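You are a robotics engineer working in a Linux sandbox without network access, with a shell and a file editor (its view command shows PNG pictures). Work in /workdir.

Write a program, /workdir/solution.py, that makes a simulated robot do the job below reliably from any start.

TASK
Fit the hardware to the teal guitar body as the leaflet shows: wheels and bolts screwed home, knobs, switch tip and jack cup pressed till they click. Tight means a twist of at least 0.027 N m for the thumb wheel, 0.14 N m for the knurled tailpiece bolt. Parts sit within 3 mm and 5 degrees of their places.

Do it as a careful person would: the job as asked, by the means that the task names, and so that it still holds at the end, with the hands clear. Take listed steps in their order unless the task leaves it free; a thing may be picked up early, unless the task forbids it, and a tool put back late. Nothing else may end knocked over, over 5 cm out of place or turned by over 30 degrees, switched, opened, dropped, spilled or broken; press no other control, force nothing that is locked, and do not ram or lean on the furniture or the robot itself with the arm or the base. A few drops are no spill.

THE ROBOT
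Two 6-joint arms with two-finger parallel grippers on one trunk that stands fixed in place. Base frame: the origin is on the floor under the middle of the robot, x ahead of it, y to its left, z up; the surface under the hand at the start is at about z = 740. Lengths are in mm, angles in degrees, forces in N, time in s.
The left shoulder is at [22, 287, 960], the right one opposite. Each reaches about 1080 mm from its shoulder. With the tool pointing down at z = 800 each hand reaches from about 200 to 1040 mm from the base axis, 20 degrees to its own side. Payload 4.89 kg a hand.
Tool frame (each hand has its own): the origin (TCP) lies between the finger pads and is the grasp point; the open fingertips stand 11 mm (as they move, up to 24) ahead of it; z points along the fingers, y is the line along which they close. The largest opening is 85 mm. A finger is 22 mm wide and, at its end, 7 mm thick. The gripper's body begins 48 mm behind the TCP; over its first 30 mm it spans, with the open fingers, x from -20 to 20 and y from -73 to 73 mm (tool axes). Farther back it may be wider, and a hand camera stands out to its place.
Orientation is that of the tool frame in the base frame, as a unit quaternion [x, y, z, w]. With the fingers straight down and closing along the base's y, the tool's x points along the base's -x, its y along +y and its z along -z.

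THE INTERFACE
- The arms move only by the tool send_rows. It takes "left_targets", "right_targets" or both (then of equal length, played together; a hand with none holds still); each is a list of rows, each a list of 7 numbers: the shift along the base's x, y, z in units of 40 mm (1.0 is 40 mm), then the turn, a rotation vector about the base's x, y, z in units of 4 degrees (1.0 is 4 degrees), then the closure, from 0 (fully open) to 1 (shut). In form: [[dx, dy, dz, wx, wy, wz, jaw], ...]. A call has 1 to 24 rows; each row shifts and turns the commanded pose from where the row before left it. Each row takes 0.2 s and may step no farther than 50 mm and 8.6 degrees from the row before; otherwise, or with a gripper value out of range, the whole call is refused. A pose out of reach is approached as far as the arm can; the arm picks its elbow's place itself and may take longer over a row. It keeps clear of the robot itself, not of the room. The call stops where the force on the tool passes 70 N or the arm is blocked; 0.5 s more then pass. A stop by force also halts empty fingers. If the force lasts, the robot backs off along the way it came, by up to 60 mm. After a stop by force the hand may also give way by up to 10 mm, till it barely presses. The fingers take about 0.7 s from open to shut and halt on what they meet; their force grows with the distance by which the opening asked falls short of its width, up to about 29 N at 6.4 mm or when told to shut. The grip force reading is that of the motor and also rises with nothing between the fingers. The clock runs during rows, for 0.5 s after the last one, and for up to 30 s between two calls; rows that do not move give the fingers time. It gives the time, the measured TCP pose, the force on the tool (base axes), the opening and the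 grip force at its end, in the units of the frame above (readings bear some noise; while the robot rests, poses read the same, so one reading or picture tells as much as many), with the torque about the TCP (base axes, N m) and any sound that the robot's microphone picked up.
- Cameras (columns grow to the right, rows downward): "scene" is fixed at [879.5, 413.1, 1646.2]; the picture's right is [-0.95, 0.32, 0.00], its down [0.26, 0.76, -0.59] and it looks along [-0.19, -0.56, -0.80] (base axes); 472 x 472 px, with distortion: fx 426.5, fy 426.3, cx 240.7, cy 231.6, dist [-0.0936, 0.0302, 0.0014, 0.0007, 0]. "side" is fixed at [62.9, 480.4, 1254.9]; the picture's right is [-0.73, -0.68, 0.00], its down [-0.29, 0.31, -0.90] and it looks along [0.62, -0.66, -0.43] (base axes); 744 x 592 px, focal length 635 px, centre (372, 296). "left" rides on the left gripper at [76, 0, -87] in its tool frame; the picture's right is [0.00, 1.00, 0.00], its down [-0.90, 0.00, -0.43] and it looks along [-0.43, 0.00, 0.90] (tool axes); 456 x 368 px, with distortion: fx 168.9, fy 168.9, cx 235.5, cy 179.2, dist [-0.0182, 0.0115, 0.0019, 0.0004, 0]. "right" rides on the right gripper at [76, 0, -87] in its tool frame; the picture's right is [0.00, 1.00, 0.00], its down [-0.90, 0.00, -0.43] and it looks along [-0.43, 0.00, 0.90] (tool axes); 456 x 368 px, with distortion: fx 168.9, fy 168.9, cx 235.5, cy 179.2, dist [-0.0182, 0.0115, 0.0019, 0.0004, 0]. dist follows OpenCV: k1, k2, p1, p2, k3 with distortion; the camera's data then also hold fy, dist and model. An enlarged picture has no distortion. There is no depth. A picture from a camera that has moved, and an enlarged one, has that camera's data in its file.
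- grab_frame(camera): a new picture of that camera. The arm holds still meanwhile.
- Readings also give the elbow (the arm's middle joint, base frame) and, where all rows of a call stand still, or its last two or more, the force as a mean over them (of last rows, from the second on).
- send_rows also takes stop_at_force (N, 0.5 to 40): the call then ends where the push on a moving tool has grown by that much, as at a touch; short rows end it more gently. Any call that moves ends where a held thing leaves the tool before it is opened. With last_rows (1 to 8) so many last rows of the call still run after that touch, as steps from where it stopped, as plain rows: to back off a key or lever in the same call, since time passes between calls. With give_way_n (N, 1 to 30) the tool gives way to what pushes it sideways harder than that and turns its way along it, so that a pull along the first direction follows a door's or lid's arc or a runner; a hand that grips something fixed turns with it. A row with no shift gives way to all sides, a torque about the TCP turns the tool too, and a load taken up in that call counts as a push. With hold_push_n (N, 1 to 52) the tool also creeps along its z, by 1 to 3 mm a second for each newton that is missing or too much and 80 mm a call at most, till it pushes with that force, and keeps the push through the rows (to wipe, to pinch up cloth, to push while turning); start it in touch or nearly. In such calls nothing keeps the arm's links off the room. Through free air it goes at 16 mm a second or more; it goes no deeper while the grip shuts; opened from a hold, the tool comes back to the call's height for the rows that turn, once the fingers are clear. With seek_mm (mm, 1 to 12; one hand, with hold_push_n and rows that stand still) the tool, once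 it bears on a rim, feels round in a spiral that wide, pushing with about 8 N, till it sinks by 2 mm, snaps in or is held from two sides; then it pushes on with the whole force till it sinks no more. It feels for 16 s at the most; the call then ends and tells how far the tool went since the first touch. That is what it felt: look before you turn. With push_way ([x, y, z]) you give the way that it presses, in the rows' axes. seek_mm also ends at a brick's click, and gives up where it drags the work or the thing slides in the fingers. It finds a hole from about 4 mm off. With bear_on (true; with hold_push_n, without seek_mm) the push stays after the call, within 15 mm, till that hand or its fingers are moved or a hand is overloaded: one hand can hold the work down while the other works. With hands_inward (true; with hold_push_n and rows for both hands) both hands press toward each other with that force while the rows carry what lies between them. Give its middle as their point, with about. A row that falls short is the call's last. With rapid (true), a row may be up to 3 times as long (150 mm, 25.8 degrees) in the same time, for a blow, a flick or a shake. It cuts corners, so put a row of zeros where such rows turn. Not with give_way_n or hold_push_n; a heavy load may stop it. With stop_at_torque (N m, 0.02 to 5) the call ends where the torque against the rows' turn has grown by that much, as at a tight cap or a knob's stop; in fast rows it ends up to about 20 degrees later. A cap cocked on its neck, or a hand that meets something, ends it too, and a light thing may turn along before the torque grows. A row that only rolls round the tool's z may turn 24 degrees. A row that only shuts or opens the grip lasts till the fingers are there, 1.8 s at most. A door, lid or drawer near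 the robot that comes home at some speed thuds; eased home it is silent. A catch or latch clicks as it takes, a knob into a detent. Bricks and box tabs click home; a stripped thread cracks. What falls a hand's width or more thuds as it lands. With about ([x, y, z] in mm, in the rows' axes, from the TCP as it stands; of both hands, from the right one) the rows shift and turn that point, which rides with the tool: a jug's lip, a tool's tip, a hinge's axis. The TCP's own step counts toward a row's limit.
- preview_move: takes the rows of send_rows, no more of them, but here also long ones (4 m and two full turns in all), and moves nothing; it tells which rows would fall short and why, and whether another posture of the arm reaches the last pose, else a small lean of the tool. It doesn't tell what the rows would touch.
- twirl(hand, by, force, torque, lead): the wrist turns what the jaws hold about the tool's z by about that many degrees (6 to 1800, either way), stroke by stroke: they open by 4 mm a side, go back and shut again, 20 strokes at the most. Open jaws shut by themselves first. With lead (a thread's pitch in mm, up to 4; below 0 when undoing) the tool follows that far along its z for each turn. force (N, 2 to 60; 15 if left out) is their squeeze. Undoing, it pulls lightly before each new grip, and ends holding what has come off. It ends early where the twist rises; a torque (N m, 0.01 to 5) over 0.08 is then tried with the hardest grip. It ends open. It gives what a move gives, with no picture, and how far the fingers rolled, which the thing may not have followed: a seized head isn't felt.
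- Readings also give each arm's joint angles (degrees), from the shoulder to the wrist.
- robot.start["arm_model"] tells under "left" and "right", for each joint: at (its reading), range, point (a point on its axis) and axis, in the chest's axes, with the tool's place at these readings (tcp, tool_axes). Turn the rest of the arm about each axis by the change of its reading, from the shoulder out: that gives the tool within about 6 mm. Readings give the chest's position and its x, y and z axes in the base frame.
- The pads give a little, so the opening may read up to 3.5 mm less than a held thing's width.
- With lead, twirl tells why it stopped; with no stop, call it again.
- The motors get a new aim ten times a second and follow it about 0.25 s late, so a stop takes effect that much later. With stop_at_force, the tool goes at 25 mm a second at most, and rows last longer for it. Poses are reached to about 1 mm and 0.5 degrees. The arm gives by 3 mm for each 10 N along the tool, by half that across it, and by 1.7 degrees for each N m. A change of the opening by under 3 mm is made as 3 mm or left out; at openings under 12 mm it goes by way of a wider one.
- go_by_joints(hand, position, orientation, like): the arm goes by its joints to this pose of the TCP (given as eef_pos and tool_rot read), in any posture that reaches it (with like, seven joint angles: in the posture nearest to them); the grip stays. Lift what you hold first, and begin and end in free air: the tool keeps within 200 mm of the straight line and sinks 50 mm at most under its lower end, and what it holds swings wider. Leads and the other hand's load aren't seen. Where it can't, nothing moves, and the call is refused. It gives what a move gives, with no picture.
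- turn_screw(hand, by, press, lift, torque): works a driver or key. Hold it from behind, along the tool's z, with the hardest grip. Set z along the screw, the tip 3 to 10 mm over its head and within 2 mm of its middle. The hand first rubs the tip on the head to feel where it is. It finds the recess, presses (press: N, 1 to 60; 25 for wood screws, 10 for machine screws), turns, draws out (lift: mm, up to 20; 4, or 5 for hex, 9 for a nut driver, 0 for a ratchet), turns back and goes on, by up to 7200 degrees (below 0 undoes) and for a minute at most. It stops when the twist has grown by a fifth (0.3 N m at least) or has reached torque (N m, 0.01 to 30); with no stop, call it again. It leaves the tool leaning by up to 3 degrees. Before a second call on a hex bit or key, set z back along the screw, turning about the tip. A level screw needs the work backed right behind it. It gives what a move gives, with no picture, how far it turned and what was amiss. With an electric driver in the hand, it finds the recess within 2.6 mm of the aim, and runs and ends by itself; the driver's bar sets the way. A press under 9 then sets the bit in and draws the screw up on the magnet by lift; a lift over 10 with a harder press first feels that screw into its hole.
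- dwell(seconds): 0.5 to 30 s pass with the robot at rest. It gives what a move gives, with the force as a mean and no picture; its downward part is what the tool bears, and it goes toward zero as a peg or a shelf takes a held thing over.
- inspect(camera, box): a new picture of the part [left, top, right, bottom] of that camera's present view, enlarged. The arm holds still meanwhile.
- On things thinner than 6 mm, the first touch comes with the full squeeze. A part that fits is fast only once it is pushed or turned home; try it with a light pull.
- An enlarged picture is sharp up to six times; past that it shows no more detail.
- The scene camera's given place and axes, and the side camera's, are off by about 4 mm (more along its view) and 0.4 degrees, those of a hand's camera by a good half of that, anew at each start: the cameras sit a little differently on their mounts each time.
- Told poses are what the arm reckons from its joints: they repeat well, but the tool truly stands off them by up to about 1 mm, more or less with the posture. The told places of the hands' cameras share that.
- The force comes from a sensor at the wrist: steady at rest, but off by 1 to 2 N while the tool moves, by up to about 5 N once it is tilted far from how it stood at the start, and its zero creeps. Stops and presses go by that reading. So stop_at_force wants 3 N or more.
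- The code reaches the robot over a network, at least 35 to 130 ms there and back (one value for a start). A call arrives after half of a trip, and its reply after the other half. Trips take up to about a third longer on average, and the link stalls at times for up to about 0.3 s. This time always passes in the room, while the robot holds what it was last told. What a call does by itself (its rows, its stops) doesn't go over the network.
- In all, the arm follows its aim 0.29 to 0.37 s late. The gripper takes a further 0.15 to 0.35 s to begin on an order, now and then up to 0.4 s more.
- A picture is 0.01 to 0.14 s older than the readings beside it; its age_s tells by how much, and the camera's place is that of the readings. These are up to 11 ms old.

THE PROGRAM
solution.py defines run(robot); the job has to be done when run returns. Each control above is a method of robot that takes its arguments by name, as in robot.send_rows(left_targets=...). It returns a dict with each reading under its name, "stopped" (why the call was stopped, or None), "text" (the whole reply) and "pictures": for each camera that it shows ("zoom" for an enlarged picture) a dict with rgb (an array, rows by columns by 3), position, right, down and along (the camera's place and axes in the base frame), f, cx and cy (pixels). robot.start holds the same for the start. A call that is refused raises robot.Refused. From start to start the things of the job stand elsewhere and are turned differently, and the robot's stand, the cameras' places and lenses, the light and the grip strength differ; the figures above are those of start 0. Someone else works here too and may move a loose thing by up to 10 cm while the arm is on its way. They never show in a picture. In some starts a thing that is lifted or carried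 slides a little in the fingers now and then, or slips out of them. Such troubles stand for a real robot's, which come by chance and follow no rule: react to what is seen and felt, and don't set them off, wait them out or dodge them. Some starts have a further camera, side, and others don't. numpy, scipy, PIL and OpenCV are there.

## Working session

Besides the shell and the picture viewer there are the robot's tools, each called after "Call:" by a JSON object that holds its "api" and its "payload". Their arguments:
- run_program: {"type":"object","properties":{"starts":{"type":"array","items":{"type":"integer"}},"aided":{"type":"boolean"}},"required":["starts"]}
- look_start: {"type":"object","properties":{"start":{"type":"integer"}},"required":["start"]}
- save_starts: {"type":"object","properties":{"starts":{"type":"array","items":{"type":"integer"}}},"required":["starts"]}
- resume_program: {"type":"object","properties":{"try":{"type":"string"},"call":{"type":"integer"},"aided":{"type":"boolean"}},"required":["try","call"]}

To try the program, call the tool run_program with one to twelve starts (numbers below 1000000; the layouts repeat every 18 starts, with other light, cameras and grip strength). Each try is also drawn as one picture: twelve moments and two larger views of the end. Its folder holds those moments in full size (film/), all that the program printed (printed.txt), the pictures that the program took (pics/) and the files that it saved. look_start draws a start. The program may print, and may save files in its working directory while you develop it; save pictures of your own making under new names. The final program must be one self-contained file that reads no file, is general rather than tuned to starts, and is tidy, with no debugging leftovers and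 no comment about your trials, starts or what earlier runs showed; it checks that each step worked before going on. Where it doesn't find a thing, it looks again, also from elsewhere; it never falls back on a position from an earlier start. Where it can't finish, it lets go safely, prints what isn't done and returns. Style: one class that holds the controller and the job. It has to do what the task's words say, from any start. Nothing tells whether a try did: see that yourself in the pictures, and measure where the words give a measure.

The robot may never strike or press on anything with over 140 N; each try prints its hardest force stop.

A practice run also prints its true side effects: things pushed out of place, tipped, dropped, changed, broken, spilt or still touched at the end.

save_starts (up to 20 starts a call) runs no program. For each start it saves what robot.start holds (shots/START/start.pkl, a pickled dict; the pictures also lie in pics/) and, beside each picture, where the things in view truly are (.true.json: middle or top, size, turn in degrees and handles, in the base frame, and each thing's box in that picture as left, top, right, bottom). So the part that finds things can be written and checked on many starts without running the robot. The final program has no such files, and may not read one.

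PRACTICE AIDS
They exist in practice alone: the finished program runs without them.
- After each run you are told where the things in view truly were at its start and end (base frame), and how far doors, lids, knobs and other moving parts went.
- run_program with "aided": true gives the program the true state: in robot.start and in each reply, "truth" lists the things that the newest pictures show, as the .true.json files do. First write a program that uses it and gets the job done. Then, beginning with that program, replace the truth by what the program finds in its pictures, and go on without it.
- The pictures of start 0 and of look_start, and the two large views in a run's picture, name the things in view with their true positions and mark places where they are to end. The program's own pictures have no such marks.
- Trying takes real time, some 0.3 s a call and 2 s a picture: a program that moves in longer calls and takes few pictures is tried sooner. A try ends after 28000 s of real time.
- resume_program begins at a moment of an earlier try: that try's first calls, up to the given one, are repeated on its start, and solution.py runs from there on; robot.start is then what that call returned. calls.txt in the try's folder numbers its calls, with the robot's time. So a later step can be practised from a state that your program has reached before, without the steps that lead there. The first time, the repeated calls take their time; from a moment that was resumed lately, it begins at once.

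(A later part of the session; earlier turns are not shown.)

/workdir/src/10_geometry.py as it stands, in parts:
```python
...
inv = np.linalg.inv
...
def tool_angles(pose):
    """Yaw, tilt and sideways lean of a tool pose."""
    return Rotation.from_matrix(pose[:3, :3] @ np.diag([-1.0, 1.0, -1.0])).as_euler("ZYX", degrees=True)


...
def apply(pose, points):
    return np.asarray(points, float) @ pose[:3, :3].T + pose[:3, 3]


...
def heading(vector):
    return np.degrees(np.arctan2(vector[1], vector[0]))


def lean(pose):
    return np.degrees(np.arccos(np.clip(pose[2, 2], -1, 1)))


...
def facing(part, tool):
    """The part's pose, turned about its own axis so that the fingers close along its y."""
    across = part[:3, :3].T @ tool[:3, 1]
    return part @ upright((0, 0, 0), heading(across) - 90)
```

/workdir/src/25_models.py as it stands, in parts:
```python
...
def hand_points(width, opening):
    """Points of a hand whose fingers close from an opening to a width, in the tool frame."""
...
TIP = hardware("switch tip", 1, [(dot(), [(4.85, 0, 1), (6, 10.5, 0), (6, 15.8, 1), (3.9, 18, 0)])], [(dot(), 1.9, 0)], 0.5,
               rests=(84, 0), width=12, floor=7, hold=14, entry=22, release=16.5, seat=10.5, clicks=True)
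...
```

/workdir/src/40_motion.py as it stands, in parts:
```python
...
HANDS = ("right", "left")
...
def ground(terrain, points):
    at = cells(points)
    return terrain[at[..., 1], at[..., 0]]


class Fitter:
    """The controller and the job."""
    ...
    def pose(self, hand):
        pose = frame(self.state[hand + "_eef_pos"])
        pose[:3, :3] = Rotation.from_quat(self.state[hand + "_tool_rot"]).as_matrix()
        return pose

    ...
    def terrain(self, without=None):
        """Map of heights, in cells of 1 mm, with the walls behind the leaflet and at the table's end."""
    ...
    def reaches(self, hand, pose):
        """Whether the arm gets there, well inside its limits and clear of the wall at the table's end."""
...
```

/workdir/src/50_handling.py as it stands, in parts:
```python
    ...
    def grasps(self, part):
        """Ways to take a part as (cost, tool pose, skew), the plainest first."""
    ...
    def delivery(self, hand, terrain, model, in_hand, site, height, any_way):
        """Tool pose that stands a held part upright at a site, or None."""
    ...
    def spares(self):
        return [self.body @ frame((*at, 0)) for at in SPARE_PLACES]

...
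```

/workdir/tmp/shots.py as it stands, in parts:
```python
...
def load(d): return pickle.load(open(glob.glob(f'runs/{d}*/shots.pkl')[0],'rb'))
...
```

```bash
cd /workdir; cat src/45_survey.py src/50_handling.py
```

```text
    # ---- surveying

    def overlook(self, point, distance, yaws=(0, -45, 45, -90, 90)):
        """Brings a hand's camera over a point."""
        hands = sorted(HANDS, key=lambda hand: abs(point[1] - (250 if hand == "left" else -350)) - 150 * (hand == self.hand))
        for tilt, yaw, hand in itertools.product((0, -10, -20, -30), yaws, [self.hand] if self.held else hands):
            pose = self.viewpoint(point, distance, yaw, tilt, 7)
            if self.reaches(hand, pose) and self.route(hand, pose):
                self.travel(hand, pose, None if self.held else 85)
                return
        raise Trouble("there is no place to look from")

    def top_view(self, point, half):
        tiles = [apply(frame(point), grid((0, x), (0, y), [0])) for x in (-half, half) for y in (-half, half)]
        return mosaic([self.look(self.hand, tile, 6) for tile in tiles], point, half)

    def glimpse_body(self):
        """Finds the body roughly with any camera, with the arms moved aside if they hide it."""
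        pictures = self.robot.start["pictures"]
        for _ in range(2):
            pose, score = max((rough_body(make_view(picture, camera_pose(picture))) for picture in pictures.values()),
                              key=lambda fit: fit[1])
            self.debug("glimpse", pose[:2, 3], heading(pose[:3, 0]), score)
            if score > 0.5:
                self.body = pose
                return
            for hand in HANDS:
                self.park(hand)
            pictures = {camera: self.robot.grab_frame(camera=camera)["pictures"][camera] for camera in pictures}
        raise Trouble("the body is not to be seen")

    def find_body(self):
        """Measures the body's pose from above."""
        model = assembly(STUDS + self.fitted, BODY_MARKS)
        for yaws in ((0, 20, -20), (40, 0), (-40, 0)):
            middle = apply(self.body, BODY_MIDDLE)
            self.overlook(middle, 400, yaws)
            view = self.look(self.hand, middle, 240)
            rough, cover = rough_body(view)
            poses = [swivelled(rough, BODY_MIDDLE, yaw) for yaw in range(-4, 5)]
            pose, score = locate([view], model, poses, 16, (8, 8, 3, 0, 0, 2))
            self.debug("body", (pose - self.body)[:3, 3], heading(pose[:3, 0]), cover, score, view=view)
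            if cover > 0.4:
                self.body = upright((*pose[:2, 3], TABLE + BODY_HEIGHT), heading(pose[:3, 0]))
                if score > 0.5:
                    return
        raise Trouble("the body is not to be seen")

    def find_bounds(self):
        """Finds the leaflet and the table's end, to keep clear of them."""
        middle = apply(self.body, BODY_MIDDLE)
        for yaws in ((0, 20, -20), (30, 0), (-30, 0)):
            self.overlook(middle, 400, yaws)
            self.set_jaws(0)
            view = self.look(self.hand, middle, 2000)
            (leaflet, score), (end, clarity) = find_leaflet(view), find_table_end(view, middle)
            self.debug("bounds", leaflet[:2, 3], heading(leaflet[:3, 0]), score, end, clarity, view=view)
            if min(score, clarity) > 0.5:
                self.leaflet, self.table_end = leaflet, end
                return
        raise Trouble("the leaflet or the table's end is not to be seen")

    def find_tray(self, view, point):
        """Looks for the tray, and tells its two ends apart by the parts on it."""
        poses = [upright((*point[:2], TABLE + TRAY_HEIGHT), yaw) for yaw in range(0, 180, 3)]
        pose, score = locate([view], TRAY, poses, 110, (5, 5, 2, 0, 0, 3))
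        ends = [upright((*pose[:2, 3], TABLE + TRAY_HEIGHT), heading(pose[:3, 0]) + turn) for turn in (0, 180)]
        seated = [sum(locate([view], model, [end @ seat], 3, play(model, seat), 1)[1] > 0.6 for model, seat in TRAY_SEATS)
                  for end in ends] if score > 0.55 else [0]
        self.debug("tray", pose[:2, 3], heading(pose[:3, 0]), score, seated)
        if max(seated) > 1:
            self.tray = ends[np.argmax(seated)]

    def missing(self, model):
        return model.count - sum(part.model is model for part in self.loose) - sum(other is model for _, other in self.fitted)

    def enter(self, part):
        doubts = sum(other.model is part.model and overlap(part, other) for other in self.mistaken)
        if self.missing(part.model) and doubts < 2 and not any(overlap(part, other) for other in self.loose):
            self.loose.append(part)
            self.debug("enter", part.model.name, apply(part.pose, (0, 0, part.model.height / 2)), lean(part.pose), part.score)

    def rest_place(self, view, pixel, height):
        """The spot under a point that shows at a pixel, at some height over the face that it rests on."""
        for corners in self.faces():
            point = on_plane(view, pixel, corners[0, 2] + height)
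            if cv2.pointPolygonTest(corners[:, :2].astype(np.float32), tuple(point[:2]), False) > 0:
                return point - UP * height
        return on_plane(view, pixel, TABLE + height) - UP * height

    def trials(self, view, likeness, model):
        """Groups of poses worth fitting for a part, each as (poses, radius, handicap)."""
        for rank, tilt in enumerate(model.rests):
            turns = range(-8, 9, 4) if model.long else (-20, 0, 20, 160, 180, 200) if tilt % 180 else [0]
            height = apply(resting(model, tilt, 0), (0, 0, model.height / 2))[2]
            for pixel, yaw in blobs(view, likeness, model, tilt, model.count + 2):
                spot = self.rest_place(view, pixel, height)
                if spot[1] > self.table_end:
                    yield [shifted(resting(model, tilt, yaw + turn), spot) for turn in turns], 7, 0.15 * rank
        for poses in LEANING_WHEELS if model is WHEEL and self.tray is not None else ():
            yield [self.tray @ pose for pose in poses], 2, -0.1

    def candidates(self, view):
        """Missing parts that a view from above seems to show, scored by their edges and their colour."""
        tone, light = tones(view)
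        foreign = np.clip((abs(tone - 1.05) - 0.25) / 0.2, 0, 1) * ~teal(view.lab)
        foreign = cv2.morphologyEx(foreign, cv2.MORPH_CLOSE, np.ones((5, 5)))
        for pose, model in self.standing():
            foreign *= 1 - cv2.dilate(silhouette(view, model, pose), np.ones((3, 3)))
        for model in filter(self.missing, HARDWARE):
            likeness = foreign if model is BLACK_KNOB else foreign * np.clip((light - 0.4) / 0.15, 0, 1)
            for poses, radius, handicap in self.trials(view, likeness, model):
                pose, score = locate([view], model, poses, radius, play(model, poses[0]), 2)
                mask = silhouette(view, model, pose)
                if (score > 0.45 and in_sight(view, apply(pose, model.points)).mean() > 0.9
                        and (model is BRIDGE or is_orange(view, mask) == (model is ORANGE_KNOB))):
                    yield SimpleNamespace(model=model, pose=pose, score=score + (stencil(mask) * likeness).sum() - handicap)

    def survey(self, places):
        """Looks down on some places and enters the missing parts that are seen there."""
        views = []
        for place in places:
            point = np.array([*place[:2], TABLE])
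            self.overlook(point, 420)
            views.append(view := self.top_view(point, 205))
            self.debug("survey", point, view=view)
            if self.tray is None:
                self.find_tray(view, point)
            for model, seat in TRAY_SEATS if self.tray is not None else ():
                pose, score = locate([view], model, [self.tray @ seat], 3, play(model, seat), 2)
                if score > 0.6 and norm((pose - self.tray @ seat)[:2, 3]) < 3:
                    self.enter(SimpleNamespace(model=model, pose=pose, score=score))
        for least in (1.35, 1.05):
            for part in sorted((part for view in views for part in self.candidates(view)), key=lambda part: -part.score):
                if part.score > least:
                    self.enter(part)

    def find(self, model, site):
        """A loose part of a kind; those that are missing are looked for, first where one was last seen."""
        places = [apply(self.body, (*at, 0)) for at in LOOKOUTS + MORE_LOOKOUTS]
        if self.last_seen is not None:
            places = sorted(places + [self.last_seen], key=lambda place: norm((place - self.last_seen)[:2]))
        while places and self.missing(model):
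            with suppress(Trouble):
                self.survey([places.pop(0)])
        parts = [part for part in self.loose if part.model is model]
        if not parts:
            self.mistaken = []
            raise Trouble("it is nowhere to be seen")
        return min(parts, key=lambda part: norm((part.pose - site)[:2, 3]))

    # ---- planning

    def grasps(self, part):
        """Ways to take a part as (cost, tool pose, skew), the plainest first."""
        model, slope = part.model, lean(part.pose)
        point = apply(part.pose, (0, 0, model.hold))
        if slope > 10:
            turns = [(heading(part.pose[:3, 2]) + flip, 0) for flip in (0, 180)]
        elif model.long:
            turns = [(heading(part.pose[:3, 0]) + flip + skew, abs(skew)) for flip in (0, 180) for skew in range(-45, 46, 15)]
        else:
            turns = [(yaw, 0) for yaw in range(-150, 151, 15)]
        room = model.hold - model.floor if slope < 45 else model.width / 2 - 1
        found = []
        for (yaw, skew), tilt in itertools.product(turns, range(-45, 56, 5)):
            sine, cosine = np.sin(np.radians(tilt)), np.cos(np.radians(tilt))
            edge = min(11, 0.5 * room / max(abs(sine), 1e-3))
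            depth = (room - edge * abs(sine)) / cosine
            tool = tool_pose(point, wrap(yaw), tilt) @ frame((np.sign(tilt) * (11 - edge), 0, depth - fingertip(model.width)))
            slant = 180 - lean(inv(part.pose) @ tool)
            if slant < 46 and abs(wrap(yaw)) < 165:
                found.append((0.6 * abs(tilt) + slant + 3 * skew + 0.06 * abs(wrap(yaw)), tool, skew))
        return sorted(found, key=lambda grasp: grasp[0])

    def room_for(self, terrain, tool, width, opening):
        points = apply(tool, hand_points(width, opening))
        return (points[:, 2] > ground(terrain, points) + 0.3).all()

    def delivery(self, hand, terrain, model, in_hand, site, height, any_way):
        """Tool pose that stands a held part upright at a site, or None."""
        turns = range(0, 360, 15) if any_way else (0, 180)
        tools = [site @ upright(UP * height, turn) @ inv(in_hand) for turn in turns]
        for tool in sorted(tools, key=lambda tool: abs(tool_angles(tool)[0])):
            if (abs(tool_angles(tool)[0]) < 165 and self.room_for(terrain, tool, model.width, model.width + 6)
                    and self.reaches(hand, tool) and self.reaches(hand, raised(tool, LIFT + 10))):
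                return tool
        return None

    def plan(self, part, site, near):
        """Hand, grasp and opening for a part, and a spare place where it can't go straight to its site."""
        model, terrain = part.model, self.terrain(part)
        spares = [spare for spare in self.spares() if self.vacant(terrain, spare, model.radius) and norm((spare - part.pose)[:2, 3]) > 15]
        options = []
        for (cost, tool, skew), hand, (gap, extra) in itertools.product(self.grasps(part), HANDS, ((14, 0), (6, 12))):
            cost += extra + (12 if near else 4) * (hand != self.hand)
            if not skew and lean(part.pose) < 10 and lean(inv(part.pose) @ tool) > 180 - 21:
                options.append((cost, hand, tool, skew, gap, None))
            options += [(cost + 40 + k, hand, tool, skew, gap, spare) for k, spare in enumerate(spares)]
        for _, hand, tool, skew, gap, spare in sorted(options, key=lambda option: option[0]):
            opening = min(model.width / np.cos(np.radians(skew)) + 22 * np.tan(np.radians(skew)) + gap, 85)
            if not (self.room_for(terrain, tool, model.width, opening) and self.reaches(hand, tool)
                    and self.reaches(hand, raised(tool, LIFT))):
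                continue
            in_hand = inv(tool) @ facing(part.pose, tool)
            if spare is None:
                goal = self.delivery(hand, terrain, model, in_hand, site, model.release, not model.long)
            else:
                goal = self.delivery(hand, terrain, model, in_hand, spare, 0, True)
            if goal is not None:
                return SimpleNamespace(hand=hand, tool=tool, opening=opening, spare=spare)
        raise Trouble("there is no way to take it")

    def spares(self):
        return [self.body @ frame((*at, 0)) for at in SPARE_PLACES]

    def vacant(self, terrain, site, radius):
        around = grid(*[np.linspace(-radius, radius, 31)] * 2, [0])
        return (abs(ground(terrain, apply(site, around[norm(around, axis=1) <= radius])) - site[2, 3]) < 1).all()

    # ---- handling

    def sight(self, part):
        """Looks at a loose part from close by and corrects its pose; tells whether it is there."""
        model, lying = part.model, 45 < lean(part.pose) < 135
        view = self.look(self.hand, apply(part.pose, model.points), 14)
        yaws = range(-12, 13, 3) if model.long else range(-20, 21, 10) if lying else [0]
        fits = [locate([view], model, [swivelled(part.pose, (0, 0, model.height / 2), end + yaw) for yaw in yaws],
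                       14, play(model, part.pose)) for end in ((0, 180) if lying else (0,))]
        pose, score = max(fits, key=lambda fit: fit[1])
        self.debug("sight", model.name, (pose - part.pose)[:3, 3], lean(pose), [round(f[1], 2) for f in fits], view=view, fits=[(model, pose)])
        if score > 0.4:
            part.pose = pose
        return score > 0.4

    def lose(self, part):
        self.loose = [other for other in self.loose if other is not part]
        self.last_seen, self.held = part.pose[:3, 3], None

    def take(self, part, site):
        """Picks a part up; gives the plan that was followed."""
        for attempt in range(3):
            plan, expected = self.plan(part, site, attempt > 0), part.pose
            self.debug("plan", plan.hand, tool_angles(plan.tool), plan.tool[:3, 3], plan.opening, plan.spare is not None)
            self.travel(plan.hand, raised(plan.tool, LIFT), plan.opening)
            if not self.sight(part):
                self.lose(part)
                self.mistaken.append(part)
                raise Trouble("it is no longer there")
            if part.model.long:
                tool = part.pose @ inv(expected) @ plan.tool
            else:
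                tool = shifted(plan.tool, ((part.pose - expected) @ (0, 0, part.model.hold, 1))[:3])
            settled = lean(part.pose) < 10 or norm(turn_between(expected, part.pose)) < 5
            if settled and self.room_for(self.terrain(part), raised(tool, 0.5), part.model.width, plan.opening):
                break
        self.move(self.hand, raised(tool, 30), raised(tool, 14), stride=25)
        if self.sink(tool[2, 3], 3.5, 5):
            if self.pose(self.hand)[2, 3] > tool[2, 3] + 3.5:
                raise Trouble("the fingers met something")
            self.rise(1.2)
        width = self.set_jaws(0)
        for _ in range(3):
            if width > part.model.width + 1.2 or self.pose(self.hand)[2, 3] > self.aim[self.hand][2, 3] + 2:
                self.set_jaws(width + 7)
                width = self.set_jaws(0)
        if not -4.5 < width - part.model.width < 3:
            self.set_jaws(plan.opening)
            raise Trouble("the fingers did not close on it")
        tool = self.pose(self.hand)
        part.in_hand = inv(tool) @ facing(part.pose, tool)
        part.in_hand[1, 3] = 0
        self.held = part
        self.rise(25, 10)
        return plan

    def check_hold(self):
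        """Measures how the held part sits between the fingers; tells whether it could be made out."""
        part, tool = self.held, self.pose(self.hand)
        model, expected = part.model, tool @ part.in_hand
        if self.state[self.hand + "_width"] < model.width - 5:
            raise Trouble("it slipped out of the fingers")
        view = self.look(self.hand, apply(expected, model.points), 6)
        spread = (2, 1, 0.7, 1, 2, 2 * model.long)
        pose, score = locate([view], model, [expected], 7, spread)
        slid = [raised(expected, -drop) @ frame(turn=(0, tilt, 0)) for drop in (-2, 0, 2, 4, 6, 8) for tilt in range(-12, 13, 4)]
        other, other_score = locate([view], model, slid, 7, spread, 6)
        self.debug("   slid", (inv(expected) @ other)[:3, 3], turn_between(np.eye(4), inv(expected) @ other), other_score, score)
        if other_score > score + 0.08:
            pose, score = other, other_score
        self.debug("hold", model.name, (inv(expected) @ pose)[:3, 3], turn_between(np.eye(4), inv(expected) @ pose), score, view=view, fits=[(model, pose)])
        if score > 0.35:
            part.in_hand = inv(tool) @ pose
        return score > 0.35

    def sight_site(self, site, feature):
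        """Pose of a site, from a close look at the feature that stands there."""
        view = self.look(self.hand, apply(site, feature.points), 8)
        view.screens += [placed(planes, self.pose(self.hand) @ self.held.in_hand) for planes in self.held.model.hulls]
        pose, score = locate([view], feature, [site], 10, (3, 3, 0.5, 0, 0, 1 * self.held.model.long))
        self.debug("site", (pose - site)[:3, 3], turn_between(site, pose)[2], score, view=view, fits=[(feature, pose)])
        if score < 0.35:
            raise Trouble("its site is not to be seen")
        if norm((pose - site)[:2, 3]) > 3:
            self.body = shifted(self.body, (*(pose - site)[:2, 3], 0))
        return pose

    def aligned(self, goal, site, height, any_way):
        """The tool pose next to goal that has the held part upright on the site's axis."""
        part = goal @ self.held.in_hand
        turn = heading((inv(site) @ part)[:3, 0])
        return site @ upright(UP * height, turn if any_way else 180 * round(turn / 180)) @ inv(self.held.in_hand)

    def bring(self, site, feature):
        """Carries the held part to just over its site; gives the site as it was seen."""
        part, hand = self.held, self.hand
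        model = part.model
        goal = self.delivery(hand, self.terrain(part), model, part.in_hand, site, model.release, not model.long)
        if goal is None:
            raise Trouble("its site is out of reach")
        aside = goal[:3, 1] * (model.width / 2 + 32) if model.long else np.cross(goal[:3, 1], UP) * 12
        hover = raised(goal, max(model.entry + 18, 40) - model.release)
        self.travel(hand, next((pose for pose in (shifted(hover, aside), shifted(hover, -aside)) if self.reaches(hand, pose)), hover))
        if not self.check_hold():
            self.set_down(self.spares())
            raise Trouble("it sits badly in the fingers")
        site = self.sight_site(site, feature)
        entry = self.aligned(goal, site, model.entry, not model.long)
        self.move(hand, raised(entry, max(14, 34 - model.entry)), raised(entry, 3), stride=20)
        return site

    def foot(self):
        """Height of the held part's foot over the body."""
        return (self.pose(self.hand) @ self.held.in_hand)[2, 3] - self.body[2, 3]

    def let_go(self):
        self.held.pose = self.pose(self.hand) @ self.held.in_hand
        part, self.held = self.held, None
        self.set_jaws(part.model.width + 6)

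    def set_down(self, spares):
        """Stands the held part on a spare place, to be taken anew."""
        part, hand, terrain = self.held, self.hand, self.terrain(self.held)
        goals = ((spare, self.delivery(hand, terrain, part.model, part.in_hand, spare, 0, True))
                 for spare in spares if self.vacant(terrain, spare, part.model.radius))
        spare, goal = next((pair for pair in goals if pair[1] is not None), (None, None))
        if goal is None:
            raise Trouble("there is no place to set it down")
        self.travel(hand, raised(goal, 40))
        self.check_hold()
        goal = self.aligned(goal, spare, 0, True)
        self.move(hand, raised(goal, 10), stride=20)
        self.sink(goal[2, 3] - 3, 1.5, 3)
        self.let_go()
        part.pose = upright((*part.pose[:2, 3], spare[2, 3]), heading(part.pose[:3, 0]))

    def fetch(self, part, site):
        """Takes a part, if need be by way of a spare place, so that it can go straight to its site."""
        for _ in range(3):
            plan = self.take(part, site)
            if plan.spare is None:
                return
            self.set_down([plan.spare] + self.spares())
        raise Trouble("there is no good hold on it")
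```

```bash
cd /workdir; cat src/60_job.py tmp/dev.py tmp/main_dev.py tmp/lg.sh; cat tmp/shots.py; cat tmp/lib.py
```

```text
    # ---- the steps

    def lower(self, model, feel):
        """Lowers the held part onto its site; where it stops on the rim, feel has it feel for its way."""
        hand = self.hand
        depth = self.pose(hand)[2, 3] - self.foot() + model.release - 1.5
        self.sink(depth, 1.5, 4)
        self.debug("foot", model.name, self.foot())
        if model.release + 2.5 < self.foot() < model.entry - 1.5:
            self.sink(depth, 1.5, 8)
            self.debug("foot again", model.name, self.foot())
        elif feel and model.release + 2.5 < self.foot() < model.entry + 2.5:
            self.follow(hand, [], still=3, hold_push_n=6, seek_mm=3, push_way=[0, 0, -1])
            self.aim[hand] = self.pose(hand)
            self.debug("felt", model.name, self.foot())
        if self.state[hand + "_width"] < model.width - 5:
            raise Trouble("it slipped out of the fingers")
        return self.foot() < model.release + 2.5

    def put_on(self, model, at, feature):
        """Brings a part to its site and lets it go there."""
        if not self.held:
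            site = self.body @ frame((*at, 0))
            self.fetch(self.find(model, site), site)
        self.clicked = False
        for feel in (False, True, True):
            self.bring(self.body @ frame((*at, 0)), feature)
            if self.lower(model, feel):
                part = self.held
                self.let_go()
                self.lose(part)
                return
        self.set_down(self.spares())
        raise Trouble("it does not go onto its site")

    def upright_over(self, point, width, opening, yaws=range(-150, 151, 15)):
        """A hand and its upright pose with the fingertips at a point."""
        terrain = self.terrain()
        yaws = sorted(yaws, key=lambda yaw: abs(yaw - tool_angles(self.aim[self.hand])[0]))
        for hand, yaw in itertools.product(sorted(HANDS, key=lambda hand: hand != self.hand), yaws):
            tool = tool_pose(point + UP * fingertip(width), yaw)
            if self.room_for(terrain, tool, width, opening) and self.reaches(hand, tool) and self.reaches(hand, raised(tool, LIFT)):
                return hand, tool
        raise Trouble("its site is out of reach")

    def on_site(self, model, at):
        """Looks at a site from above; gives the pose of the part that is on it, or None."""
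        site, opening = self.body @ frame((*at, 0)), model.width + 6
        hand, tool = self.upright_over(apply(site, UP * (model.release + model.height + 22)), opening, opening)
        self.travel(hand, tool, opening)
        view = self.look(hand, apply(raised(site, model.seat), model.points), 10)
        view.screens += [np.array([[0, 0, 1, 1 - site[2, 3]]])]
        view.screens += [placed(planes, self.body @ frame(place)) for place, other in STUDS + self.fitted for planes in other.hulls]
        top = model.release if model.pitch or model.clicks else model.seat
        poses = [raised(site, height) for height in np.arange(model.seat, top + 5, 2.0)]
        pose, score = locate([view], model, poses, 5, (1, 1, 3, 0, 0, 1 * model.long))
        offset = (inv(site) @ pose)[:3, 3]
        self.debug("on site", model.name, offset, turn_between(site, pose)[2], score, view=view, fits=[(model, pose)])
        there = score > 0.45 and norm(offset[:2]) < 4 and model.seat - 3 < offset[2] < top + 3
        return pose if there else None

    def tighten(self, model, idle):
        """Rolls the gripping fingers on in small steps; tells whether the part then bore its twist."""
        most = 0
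        for _ in range(10):
            self.follow(self.hand, rolls(self.aim[self.hand], 3), still=2)
            most = max(most, self.state[self.hand + "_torque"][2] - idle)
            if most > model.twist + 0.07:
                break
        self.debug("tighten", most)
        return most > model.twist + 0.025

    def screw(self, model, pose):
        """Screws a part home in half turns. The open fingers go back above it, clear of its neighbours."""
        point = np.array([*pose[:2, 3], self.body[2, 3] + model.seat + model.hold - 5.2])
        hand, tool = self.upright_over(point, model.width, model.width + 5, [90 + wrap(heading(self.body[:3, 0]), 90)])
        self.travel(hand, raised(tool, 20), model.width + 5)
        for _ in range(int(2 * (model.release - model.seat) / model.pitch) + 6):
            if self.sink(tool[2, 3], 5, 4) and self.pose(hand)[2, 3] > tool[2, 3] + 2.5:
                raise Trouble("the fingers met something")
            if abs(self.set_jaws(0) - model.width) > 3:
                raise Trouble("the fingers did not close on it")
            idle = self.state[hand + "_torque"][2]
            tight = self.follow(hand, rolls(self.aim[hand], 180), stop_at_torque=0.09) and self.tighten(model, idle)
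            self.set_jaws(model.width + 5)
            above = raised(self.aim[hand], 13)
            if tight:
                return self.move(hand, above)
            self.follow(hand, [above, above] + rolls(above, tool_angles(above)[0] - tool_angles(tool)[0]))
            self.move(hand, raised(tool, 13), still=1)
        raise Trouble("it does not get tight")

    def press(self, model, pose):
        """Presses a part with the shut fingers, ever harder, till it clicks."""
        hand, tool = self.upright_over(apply(pose, UP * (model.height + 8)), 0, 0)
        self.set_jaws(0)
        self.travel(hand, tool, 0)
        home = self.body[2, 3] + model.seat + model.height + fingertip(0)
        for force in (18, 28, 38):
            self.sink(home - 0.3 * force - 3, 1.5, force)
            self.debug("press", force, self.pose(hand)[2, 3] - home, self.clicked)
            if self.clicked:
                return
        if self.pose(hand)[2, 3] > home + 1:
            raise Trouble("it does not click home")

    def fit(self, model, at, feature, again):
        """One step of the leaflet. When it is tried again, the part may be on its site already."""
        pose = self.on_site(model, at) if again and not self.held else None
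        if pose is None:
            self.put_on(model, at, feature)
            pose = self.on_site(model, at)
        if pose is None:
            raise Trouble("it is not on its site")
        if model.pitch:
            self.screw(model, pose)
        if model.clicks:
            self.press(model, pose)
        if model.pitch or model.clicks:
            pose = self.on_site(model, at)
            if pose is None or pose[2, 3] > self.body[2, 3] + model.seat + 2.5:
                raise Trouble("it is not home")
        self.fitted.append(((*at, model.seat), model))
        self.last_seen, self.mistaken = None, []

    def recover(self, attempt):
        """Gets the hand clear after a step that failed, and finds the body anew."""
        width = self.state[self.hand + "_width"]
        if self.held and width < self.held.model.width - 5:
            self.held.pose = self.pose(self.hand)
            self.lose(self.held)
        if not self.held and self.closure[self.hand] == 1:
            self.set_jaws(width + 6)
        if self.pose(self.hand)[2, 3] < self.body[2, 3] + 120:
            self.rise(40)
        self.find_body()
        if self.held and attempt > 1:
            self.set_down(self.spares())

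    # ---- the job

    def get_ready(self):
        if self.body is None:
            self.glimpse_body()
        self.find_body()
        self.mat = raised(self.body, MAT_HEIGHT - BODY_HEIGHT)
        self.find_bounds()
        for hand in HANDS[::-1]:
            if hand not in self.calibrated:
                self.calibrate(hand)
        self.survey([apply(self.body, (*at, 0)) for at in LOOKOUTS])
        if self.tray is None:
            self.loose = []
            self.survey([apply(self.body, (*at, 0)) for at in MORE_LOOKOUTS + LOOKOUTS])

    def work(self):
        self.get_ready()
        for step in STEPS[len(self.fitted):]:
            for attempt in range(ATTEMPTS):
                try:
                    self.debug("=== step", step[0].name, attempt)
                    if attempt:
                        self.recover(attempt)
                    self.fit(*step, again=attempt > 0)
                    break
                except Trouble as trouble:
                    self.debug("TROUBLE", str(trouble))
                    if attempt == ATTEMPTS - 1:
                        raise

    def run(self):
        try:
            self.work()
        except Trouble as trouble:
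            left = STEPS[len(self.fitted):]
            print(f"Stopped at the {left[0][0].name}: {trouble}. Not done: {', '.join(step[0].name for step in left)}.")
        for hand in sorted(HANDS, key=lambda hand: hand != self.hand):
            self.park(hand)


import pickle, time
np.set_printoptions(suppress=True, linewidth=220, precision=2)


class Spy:
    def __init__(s, robot):
        s.r = robot; s.start = robot.start; s.Refused = robot.Refused; s.f = open('log.txt', 'w'); s.n = 0; s.truth = robot.start.get('truth')

    def __getattr__(s, name):
        def call(**kw):
            t0 = time.time(); r = getattr(s.r, name)(**kw); s.n += 1; t0 = time.time() - t0
            if r.get('truth'): s.truth = r['truth']
            if 'time' in r and name != 'grab_frame':
                h = kw.get('hand') or ('left' if 'left_targets' in kw else 'right')
                rows = kw.get(h + '_targets'); o = {k: v for k, v in kw.items() if 'targets' not in k and k != 'hand'}
                P = frame(r[h + '_eef_pos']); P[:3, :3] = Rotation.from_quat(r[h + '_tool_rot']).as_matrix()
                extra = [l for l in r['text'].split('\n') if l.strip() and not l.startswith(('left_', 'right_', 'chest', 'time', 'truth', 'left joints', 'right joints'))]
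                print(f"  #{s.n} t{r['time']:.0f}/{t0:.0f} {h[0]} {name if not rows else len(rows)} {o or ''} {r[h+'_eef_pos']} {tool_angles(P).round(1).tolist()} F{r[h+'_force']} Tz{r[h+'_torque'][2]} w{r[h+'_width']} g{r[h+'_grasp_force']} {' | '.join(l[:150].replace(' hand): the force on the tool changed by as much as was asked; the commanded pose now lies on the row', 'F')[:(30 if 'force on the tool changed' in l else 150)] for l in extra)}", file=s.f, flush=True)
            return r
        return call


NAMES = {id(v): k for k, v in globals().items() if isinstance(v, SimpleNamespace)}


class Dev(Fitter):
    def __init__(s, robot, resume=None):
        s.shots = []; s.n0 = 0
        if not resume: return Fitter.__init__(s, Spy(robot))
        p = pickle.Unpickler(open(resume, 'rb')); p.persistent_load = lambda k: globals()[k]
        d, start = p.load(); s.robot = Spy(robot); s.robot.start = {**robot.start, **start}
        Fitter.__init__(s, s.robot); vars(s).update(d); s.get_ready = lambda: None; s.n0 = int(resume.split('snap_')[1][:-4])

    def debug(s, *a, view=None, fits=()):
        tag = ''
        if a[0] == '=== step':
            with open(f'snap_{s.robot.n + s.n0}.pkl', 'wb') as f:
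                p = pickle.Pickler(f); p.persistent_id = lambda o: NAMES.get(id(o))
                p.dump(({k: v for k, v in vars(s).items() if k not in ('robot', 'state', 'shots', 'solved', 'n0')}, {k: s.robot.start[k] for k in ('pictures', 'arm_model')}))
            a += (f'call {s.robot.n + s.n0}',); s.dump()
        if view is not None:
            tag = f'[{len(s.shots)}]'
            s.shots.append(dict(name=' '.join(x for x in a[:2] if isinstance(x, str)), rgb=view.rgb, pose=view.pose, focal=view.focal, centre=view.centre, screens=view.screens, n=s.robot.n,
                                fits=[([k for k, v in globals().items() if v is m][0], p) for m, p in fits], truth=s.robot.truth, tool=s.pose(s.hand) if s.hand else None))
        print(tag, *[round(x, 2) if isinstance(x, float) else x for x in a], file=s.robot.f, flush=True)

    def work(s):
        s.get_ready()
        for step in STEPS[len(s.fitted):]:
            for attempt in range(4):
                try:
                    s.debug("=== step", step[0].name, attempt)
                    if attempt: s.recover(attempt)
                    s.fit(*step, again=attempt > 0)
                    break
                except Trouble as trouble:
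                    s.debug("TROUBLE", str(trouble)); print('T', step[0].name, str(trouble)[:70])
            else:
                if s.held: raise Trouble('stuck')
                s.fitted.append(((*step[1], step[0].seat), step[0]))

    def dump(s):
        pickle.dump(s.shots, open('shots.pkl', 'wb'))

    def from_truth(s):
        T = s.robot.start['truth']
        get = lambda n: [x for x in T if x['name'] == n]
        if get('teal guitar body'): bx, by = get('teal guitar body')[0]['centre'][:2]
        else:
            t = get('jack cup')[0]['centre']; bx, by = t[0] - 75, t[1] - 292.5
        s.body = frame((bx, by + 98.7, 785)); s.tray = frame((bx + 52.5, by + 317.5, 756)); s.table_end = by - 405
        s.leaflet = frame((bx + 225, by + 40, 740))
        names = {'cream pickup': PICKUP, 'six-saddle bridge': BRIDGE, 'tailpiece': TAILPIECE, 'cream switch ring': RING, 'thumb wheel': WHEEL, 'knurled tailpiece bolt': BOLT,
                 'orange ribbed knob': ORANGE_KNOB, 'black ribbed knob': BLACK_KNOB, 'cream switch tip': TIP, 'jack cup': CUP}
        for t in T:
            if t['name'] in names:
                m = names[t['name']]
                pose = upright((*t['centre'][:2], t['foot_top_z'][0]), t['yaw'] + 90)
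                if t['tilt'] > 45: pose = upright(t['centre'], t['yaw'] - 99) @ frame(turn=(0, 84, 0)) @ frame((0, 0, -9))
                s.loose.append(SimpleNamespace(model=m, pose=pose, colour=t['name'].split()[0]))


def run(robot):
    s = Dev(robot, RESUME)
    try:
        s.run()
    finally:
        s.dump()
#!/bin/bash
# lg.sh run [from-pattern] [to-pattern]
grep -v -e '^  #' -e '^    ' -e ' enter' -e '^ tray' -e 'holes' runs/$1*/log.txt | sed -n "/${2:-.}/,/${3:-XXXX}/p" | sed 's/np.float64//g; s/  */ /g' | cut -c1-${W:-150}
exec(open('/workdir/tmp/lib.py').read())
TOP_HOLE = shape([], [(dot(), 4.5, 13)], 0.5)
def load(d): return pickle.load(open(glob.glob(f'runs/{d}*/shots.pkl')[0],'rb'))
def view_of(e): return make_view(dict(rgb=e['rgb'],f=e['focal'],cx=e['centre'][0],cy=e['centre'][1]),e['pose'],e['screens'])
if __name__=='__main__':
    S=load(sys.argv[1]); n=int(sys.argv[2]); k=float(sys.argv[3]); ids=[]
    for a in sys.argv[4:] or ['0-999']:
        if a[0].isdigit(): b=a.split('-'); ids+=[i for i in range(int(b[0]),int(b[-1])+1) if i<len(S)]
        else: ids+=[i for i,e in enumerate(S) if a in e['name']]
    ims=[]
    for i in ids:
        e=S[i]; v=view_of(e); im=cv2.resize(v.rgb,None,fx=k,fy=k,interpolation=cv2.INTER_CUBIC)
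        for m,p in e['fits']: draw(v,globals()[m],p,im,k)
        cv2.putText(im,f"{i} {e['name']}",(3,14),0,.5,(255,255,0),1); ims.append(im)
    sheet(ims,'tmp/a.png',n)
import glob,pickle,sys
for f in sorted(glob.glob('/workdir/src/[123]*.py')): exec(open(f).read())
np.set_printoptions(suppress=True,linewidth=200,precision=2)
def draw(view,model,pose,im=None,k=2,col=(255,0,0)):
    if im is None: im=cv2.resize(view.rgb,None,fx=k,fy=k,interpolation=cv2.INTER_CUBIC)
    _,px,_=edges_in_view(view,model,pose)
    for u,v in px: cv2.circle(im,(int(round(((u+.5)*k-.5)*16)),int(round(((v+.5)*k-.5)*16))),14,col,-1,cv2.LINE_AA,4)
    return im
def sheet(ims,path,n=4):
    h=max(i.shape[0] for i in ims); w=max(i.shape[1] for i in ims)
    ims=[np.pad(i,((0,h-i.shape[0]),(0,w-i.shape[1]),(0,0))) for i in ims]
    while len(ims)%n: ims.append(np.zeros_like(ims[0]))
    cv2.imwrite(path,np.vstack([np.hstack(ims[k:k+n]) for k in range(0,len(ims),n)])[...,::-1])
def told(e,mode=0):
    p=e['pic']; T=np.eye(4); T[:3,:3]=Rotation.from_matrix(np.array([p['right'],p['down'],p['along']]).T).as_matrix()
    T[:3,3]=p['position'] if mode else e['pos']+T[:3,:3]@[0,-30.8,-110.7]; return T
def vw(e,fix,mode=0):
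    p=e['pic']; return make_view(p,told(e,mode)@fix)
def paramfit(views,build,x0,sig,pose,spread,reaches=(5,4,3,2,2,2)):
    """coordinate-free fit: model params x, pose, per-view pixel shift"""
    from scipy.spatial import cKDTree
    x=np.array(x0,float); sig=np.array(sig,float); sh=np.zeros((len(views),2)); free=np.flatnonzero(spread); c0=[v.centre.copy() for v in views]
    for reach in reaches:
        m=build(*x); ms=[build(*(x+.02*np.eye(len(x))[k])) for k in range(len(x))]; J=[];O=[];W=[]
        for i,v in enumerate(views):
            v.centre=c0[i]+sh[i]
            loc,px,n=edges_in_view(v,m,pose); o,c=match_edges(v,px,n,reach); cols=[]
            for mk in ms:
                l2,p2,_=edges_in_view(v,mk,pose); d,j=cKDTree(l2).query(loc); g=((p2[j]-px)*n).sum(1)/.02; g[d>.1]=0; cols.append(g)
            for k in free: cols.append(((project(v,apply(pose@frame(*(.01*np.eye(6)[k]).reshape(2,3)),loc))-px)*n).sum(1)*100)
            S=np.zeros((len(px),2*len(views))); S[:,2*i:2*i+2]=n
            J.append(np.c_[np.array(cols).T,S]);O.append(o);W.append(c)
        J=np.vstack(J);O=np.concatenate(O);W=np.concatenate(W)
        P=np.diag(1/np.r_[sig,np.array(spread)[free],[.5]*sh.size]**2); cur=np.r_[x-x0,np.zeros(len(free)),sh.ravel()]; st=np.zeros(len(cur))
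        for _ in range(5):
            w=.3*W/(1+((O-J@st)/(.35*reach))**2)**2; st=np.linalg.solve(J.T*w@J+P,J.T*w@O-P@cur)
        x+=st[:len(x)]; d=np.zeros(6); d[free]=st[len(x):len(x)+len(free)]; pose=pose@frame(*d.reshape(2,3)); sh+=st[len(x)+len(free):].reshape(-1,2)
    return x,pose,sh
def logs(pat='runs/00[89]*'):
    for f in sorted(glob.glob(pat+'/log.pkl')):
        yield int(f.split('start')[1].split('/')[0]),{e['name']:e for e in pickle.load(open(f,'rb'))}
def fixed_view(p): return make_view(p,camera_pose(p))
TABLE=740.;MAP_CORNER, MAP_SIZE = np.array([-200, -1200]), (2400, 1700)
def V(e): return make_view(e,e['pose'],e['screens'])
def surveys(pat='runs/01[3-6]*'):
    for f in sorted(glob.glob(pat+'/log.pkl')): yield int(f.split('start')[1].split('/')[0]),pickle.load(open(f,'rb'))
```

```bash
cd /workdir; ls runs; for s in 56 58 62 64 65; do echo "--- $s"; tmp/lg.sh 019_start$s "step switch ring" | head -50; done
```

```text
002_start0
003_start0
004_start6
005_start0
006_start0
006_start2
007_start4
008_start18
008_start19
008_start20
008_start21
008_start22
008_start23
008_start24
008_start25
008_start26
009_start27
009_start28
009_start29
009_start30
009_start31
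009_start32
009_start33
009_start34
009_start35
010_start28
011_start28
012_start28
013_start36
014_start37
014_start38
014_start39
014_start40
014_start41
014_start42
014_start43
014_start44
014_start45
015_start46
015_start47
015_start48
015_start49
015_start50
015_start51
015_start52
015_start53
016_start54
016_start55
016_start56
016_start57
017_start55
018_start55
019_start56
019_start58
019_start59
019_start60
019_start61
019_start62
019_start64
019_start65
--- 56
 === step switch ring 0 call 670
 plan right [-45. 0. 0.] [732.37 145.61 784.62] 49.0 False
[88] sight switch ring [-0.87 -0.44 0.18] 0.0 [(0.94)]
[89] hold switch ring [ 0.2 0.17 -0.12] [ 0.54 -0.29 0. ] 0.86
[90] site [ 1.02 0.57 -0.02] 0.0 0.7
 foot switch ring 3.39
[91] on site switch ring [0.54 0.2 0.58] 0.0 0.94
 === step switch tip 0 call 685
 TROUBLE there is no way to take it
 === step switch tip 1 call 685
[92] body [ 0.2 -0.43 -0.21] -0.04 0.61 0.79
[93] on site switch tip [-5.64 0.35 16.42] 0.0 0.27
 TROUBLE there is no way to take it
 === step switch tip 2 call 690
[94] body [ 0.15 -0. 0.13] -0.05 0.61 0.81
[95] on site switch tip [-3.08 -3.1 9.87] 0.0 0.26
 TROUBLE there is no way to take it
 === step switch tip 3 call 695
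[96] body [ 0.24 0.19 -0.22] -0.05 0.64 0.8
[97] on site switch tip [-5.16 0.31 14.83] 0.0 0.24
 TROUBLE there is no way to take it
 === step jack cup 0 call 700
 plan left [0. 0. 0.] [835.15 120.13 784.04] 42.0 False
[98] sight jack cup [-0.14 -0.12 0.47] 0.0 [(0.81)]
[99] hold jack cup [-0.07 0.03 -0.06] [ 0.1 -0.08 -0. ] 0.78
[100] site [-0.33 0.55 -0.03] 0.0 0.86
 foot jack cup -10.76
[101] on site jack cup [ -0.38 0.38 -13.33] 0.0 0.73
 press 18 1.1 False
 press 28 -0.4 True
[102] on site jack cup [ -0.36 0.49 -14.75] 0.0 0.72
--- 58
 === step switch ring 0 call 826
 plan right [30. -0. -0.] [682.11 44.89 784.72] 49.0 False
[123] sight switch ring [-0.53 0.03 0.31] 0.0 [(0.9)]
[124] hold switch ring [ 0.28 -0.05 -0.23] [-1.06 -0.21 0. ] 0.82
[125] site [ 0.75 -0.38 0.01] 0.0 0.7
 foot switch ring 3.2
[126] on site switch ring [ 0.41 -0.74 0.6 ] 0.0 0.93
 === step switch tip 0 call 841
 TROUBLE there is no way to take it
 === step switch tip 1 call 841
[127] body [-0.19 -1.38 -0.07] 0.22 0.73 0.8
[128] on site switch tip [-5.55 0.34 10.45] 0.0 0.26
 TROUBLE there is no way to take it
 === step switch tip 2 call 846
[129] body [-0.14 0.22 -0.13] 0.2 0.74 0.8
[130] on site switch tip [-3.2 -3.7 11.71] 0.0 0.25
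 TROUBLE there is no way to take it
 === step switch tip 3 call 851
[131] body [-0.21 -0.01 0.05] 0.2 0.75 0.81
[132] on site switch tip [-5.63 0.24 12. ] 0.0 0.26
 TROUBLE there is no way to take it
 === step jack cup 0 call 856
 plan right [0. 0. 0.] [785.05 19.98 784.07] 42.0 False
[133] sight jack cup [-0.18 0.24 0.38] 0.0 [(0.77)]
[134] hold jack cup [-0.11 0.04 0.06] [ 0.2 -0.07 0. ] 0.79
[135] site [ 0.76 0.77 -0.1 ] 0.0 0.89
 foot jack cup -11.39
[136] on site jack cup [ 0.75 0.26 -13.55] 0.0 0.69
 press 18 0.8 False
 press 28 -0.5 True
[137] on site jack cup [ 0.56 0.72 -14.4 ] 0.0 0.63
--- 62
 === step switch ring 0 call 644
 plan right [0. 0. 0.] [731.35 144.3 784.77] 49.0 False
[81] sight switch ring [ 0.79 0.44 -0.01] 0.0 [(0.93)]
[82] hold switch ring [-0.11 -0.05 0.05] [-0.29 -0.26 0. ] 0.86
[83] site [ 1.41 0.39 -0. ] 0.0 0.68
 foot switch ring 2.91
[84] on site switch ring [ 1.23 -0.05 0.67] 0.0 0.94
 === step switch tip 0 call 659
 TROUBLE there is no way to take it
 === step switch tip 1 call 659
[85] body [ 0.22 -0.01 0.1 ] -0.14 0.67 0.81
[86] on site switch tip [-2.2 -3.7 10.45] 0.0 0.26
 TROUBLE there is no way to take it
 === step switch tip 2 call 664
[87] body [-0.25 0.26 0.19] -0.14 0.66 0.8
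[88] on site switch tip [-1.42 -3.98 9.63] 0.0 0.27
 TROUBLE there is no way to take it
 === step switch tip 3 call 669
[89] body [ 0.11 0.03 -0.04] -0.12 0.65 0.8
[90] on site switch tip [-5.69 -0.4 10.57] 0.0 0.27
 TROUBLE there is no way to take it
 === step jack cup 0 call 674
 plan left [0. 0. 0.] [834.36 119.75 784.08] 42.0 False
[91] sight jack cup [0.01 0.25 0.25] 0.0 [(0.8)]
[92] hold jack cup [ 0.18 -0.02 -0.02] [-0.56 -0.16 0. ] 0.79
[93] site [-0.77 -0.03 -0.16] 0.0 0.84
 foot jack cup -11.59
[94] on site jack cup [ -0.89 0.3 -13.55] 0.0 0.72
 press 18 0.8 False
 press 28 -0.7 True
[95] on site jack cup [ -0.7 0.11 -14.45] 0.0 0.7
--- 64
 === step switch ring 0 call 647
 plan right [0. 0. 0.] [681.81 145.31 784.8 ] 49.0 False
[83] sight switch ring [-0. 0.22 0.34] 0.0 [(0.91)]
[84] hold switch ring [-0.13 0.14 -0.18] [ 0.7 -0.27 0. ] 0.83
[85] site [-0.22 -0.4 -0.03] 0.0 0.69
 foot switch ring 2.86
[86] on site switch ring [-0.74 0.3 0.64] 0.0 0.89
 === step switch tip 0 call 662
 plan right [ 0. -10. 0.] [781.84 170.55 788.41] 26.0 False
[87] sight switch tip [-0.13 0.16 -0.08] 0.0 [(0.54)]
[88] hold switch tip [ 0.7 0.11 -0.12] [0.14 1.18 0. ] 0.8
[89] site [-0.47 -0.2 0. ] 0.0 0.72
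 foot switch tip 17.75
[90] on site switch tip [-2.75 -4.46 9.03] 0.0 0.3
 TROUBLE it is not on its site
 === step switch tip 1 call 677
[91] body [-0.82 -0.74 -0.1 ] 0.28 0.65 0.82
[92] on site switch tip [-2.8 -3.89 9.62] 0.0 0.28
[93] survey [ 793.74 -319.51 740. ]
 plan right [0. 0. 0.] [ 772.05 -323.11 815.9 ] 26.0 False
[94] sight switch tip [-1.6 0.48 -0.02] 0.0 [(0.34)]
 TROUBLE it is no longer there
 === step switch tip 2 call 689
[95] body [ 0.02 -0.19 0.13] 0.29 0.64 0.8
[96] on site switch tip [-2.53 -3.81 9.38] 0.0 0.3
[97] survey [ 772.05 -323.11 740. ]
 plan right [0. 0. 0.] [ 771.55 -322.72 815.92] 26.0 False
[98] sight switch tip [1.87 0.74 0.01] 0.0 [(0.33)]
 TROUBLE it is no longer there
 === step switch tip 3 call 701
[99] body [-0.08 0.42 0.08] 0.26 0.64 0.81
[100] on site switch tip [-2.81 -4.27 10.22] 0.0 0.28
[101] survey [ 771.55 -322.72 740. ]
[102] survey [ 751.03 -493.68 740. ]
[103] survey [ 859.57 -173.19 740. ]
[104] survey [ 900.8 -443. 740. ]
[105] survey [ 590.8 -444.41 740. ]
[106] survey [ 579.57 -174.46 740. ]
[107] survey [908.3 107.04 740. ]
[108] survey [738.12 146.27 740. ]
[109] survey [558.3 105.45 740. ]
[110] survey [907.07 377.04 740. ]
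[111] survey [607.07 375.67 740. ]
 TROUBLE it is nowhere to be seen
 === step jack cup 0 call 762
 plan left [0. 0. 0.] [784.68 120.41 784.04] 42.0 False
[112] sight jack cup [ 0.19 -0.07 0.37] 0.0 [(0.79)]
[113] hold jack cup [0.32 0.25 0.4 ] [ 0.24 -0.33 0. ] 0.83
[114] site [ 0.32 0.12 -0.14] 0.0 0.9
 foot jack cup -11.09
--- 65
 === step switch ring 0 call 668
 plan right [0. 0. 0.] [732.08 143.17 784.62] 49.0 False
[86] sight switch ring [-0.14 1.35 0.45] 0.0 [(0.91)]
[87] hold switch ring [ 0.29 0.06 -0.05] [-1.55 -0.44 -0. ] 0.81
[88] site [-1.96 -0.99 0.08] 0.0 0.6
 foot switch ring 4.03
[89] on site switch ring [-2.7 -0.46 0.56] 0.0 0.89
 === step switch tip 0 call 683
 TROUBLE there is no way to take it
 === step switch tip 1 call 683
[90] body [-1.18 -1.83 -0.25] 0.64 0.66 0.81
[91] on site switch tip [-4.39 -3.58 9.25] 0.0 0.26
 TROUBLE there is no way to take it
 === step switch tip 2 call 688
[92] body [-0.22 -0.11 0.11] 0.62 0.67 0.79
[93] on site switch tip [-5.12 -3.4 11.06] 0.0 0.27
 TROUBLE there is no way to take it
 === step switch tip 3 call 693
[94] body [ 0. -0.23 -0.43] 0.64 0.66 0.8
[95] on site switch tip [-4.09 -3.15 9.12] 0.0 0.26
 TROUBLE there is no way to take it
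 === step jack cup 0 call 698
 plan left [0. 0. 0.] [834.87 118.43 784.05] 42.0 False
[96] sight jack cup [-0.08 1.33 0.17] 0.0 [(0.82)]
[97] hold jack cup [0.32 0.09 0.08] [-0.24 -0.23 -0. ] 0.77
[98] site [ 1.92 2.53 -0.11] 0.0 0.9
 foot jack cup -11.1
[99] on site jack cup [ 0.14 -0.04 -13.56] 0.0 0.73
 press 18 1.1 False
 press 28 -0.3 True
[100] on site jack cup [ -0.21 0.19 -14.76] 0.0 0.7
```

```bash
cd /workdir; cat > tmp/off.py <<'EOF'
import glob,pickle,sys,os
for f in sorted(glob.glob('/workdir/src/*.py'))+['/workdir/tmp/dev.py']: exec(open(f).read())
def snap(run,call=None,step=None):
    d=glob.glob(f'/workdir/runs/{run}*')[0]
    if call is None: call=int([l for l in open(d+'/log.txt') if '=== step '+step in l][0].split()[-1])
    p=pickle.Unpickler(open(f'{d}/snap_{call}.pkl','rb')); p.persistent_load=lambda k: globals()[k]
    v,start=p.load(); s=Fitter.__new__(Fitter); vars(s).update(v); s.solved={}; s.robot=SimpleNamespace(start=start)
    s.state={'chest position':[0,0,960],'right_width':85,'left_width':85}
    for h in HANDS: s.state[h+'_eef_pos']=s.aim[h][:3,3]; s.state[h+'_tool_rot']=Rotation.from_matrix(s.aim[h][:3,:3]).as_quat()
    s.debug=lambda *a,**k: print(*a)
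    return s
EOF
cat > tmp/t1.py <<'EOF'
exec(open('/workdir/tmp/off.py').read())
for r in (56,58,62,65):
    s=snap(f'019_start{r}',step='switch tip')
    part=[p for p in s.loose if p.model is TIP][0]
    print(r,(inv(s.tray)@part.pose)[:3,3],lean(part.pose),heading(part.pose[:3,2]), part.pose[:3,3])
    ter=s.terrain(part); G=s.grasps(part); print(len(G))
    for cost,tool,skew in G[:8]:
        pts=apply(tool,hand_points(12,18)); d=pts[:,2]-ground(ter,pts); k=d.argmin()
        in_hand=inv(tool)@facing(part.pose,tool)
        print(round(cost),tool_angles(tool),d.min(),hand_points(12,18)[k],ground(ter,pts)[k],[s.reaches(h,tool) for h in HANDS],[s.delivery(h,ter,TIP,in_hand,sp,0,True) is not None for h in HANDS for sp in s.spares()])
EOF
python tmp/t1.py; python tmp/shots.py 019_start64 4 0.8 87-90 94 98 93
```

```text
Traceback (most recent call last):
  File "/workdir/tmp/t1.py", line 1, in <module>
    exec(open('/workdir/tmp/off.py').read())
    ~~~~^^^^^^^^^^^^^^^^^^^^^^^^^^^^^^^^^^^^
  File "<string>", line 2, in <module>
  File "<string>", line 4
    def overlook(self, point, distance, yaws=(0, -45, 45, -90, 90)):
IndentationError: unexpected indent
```

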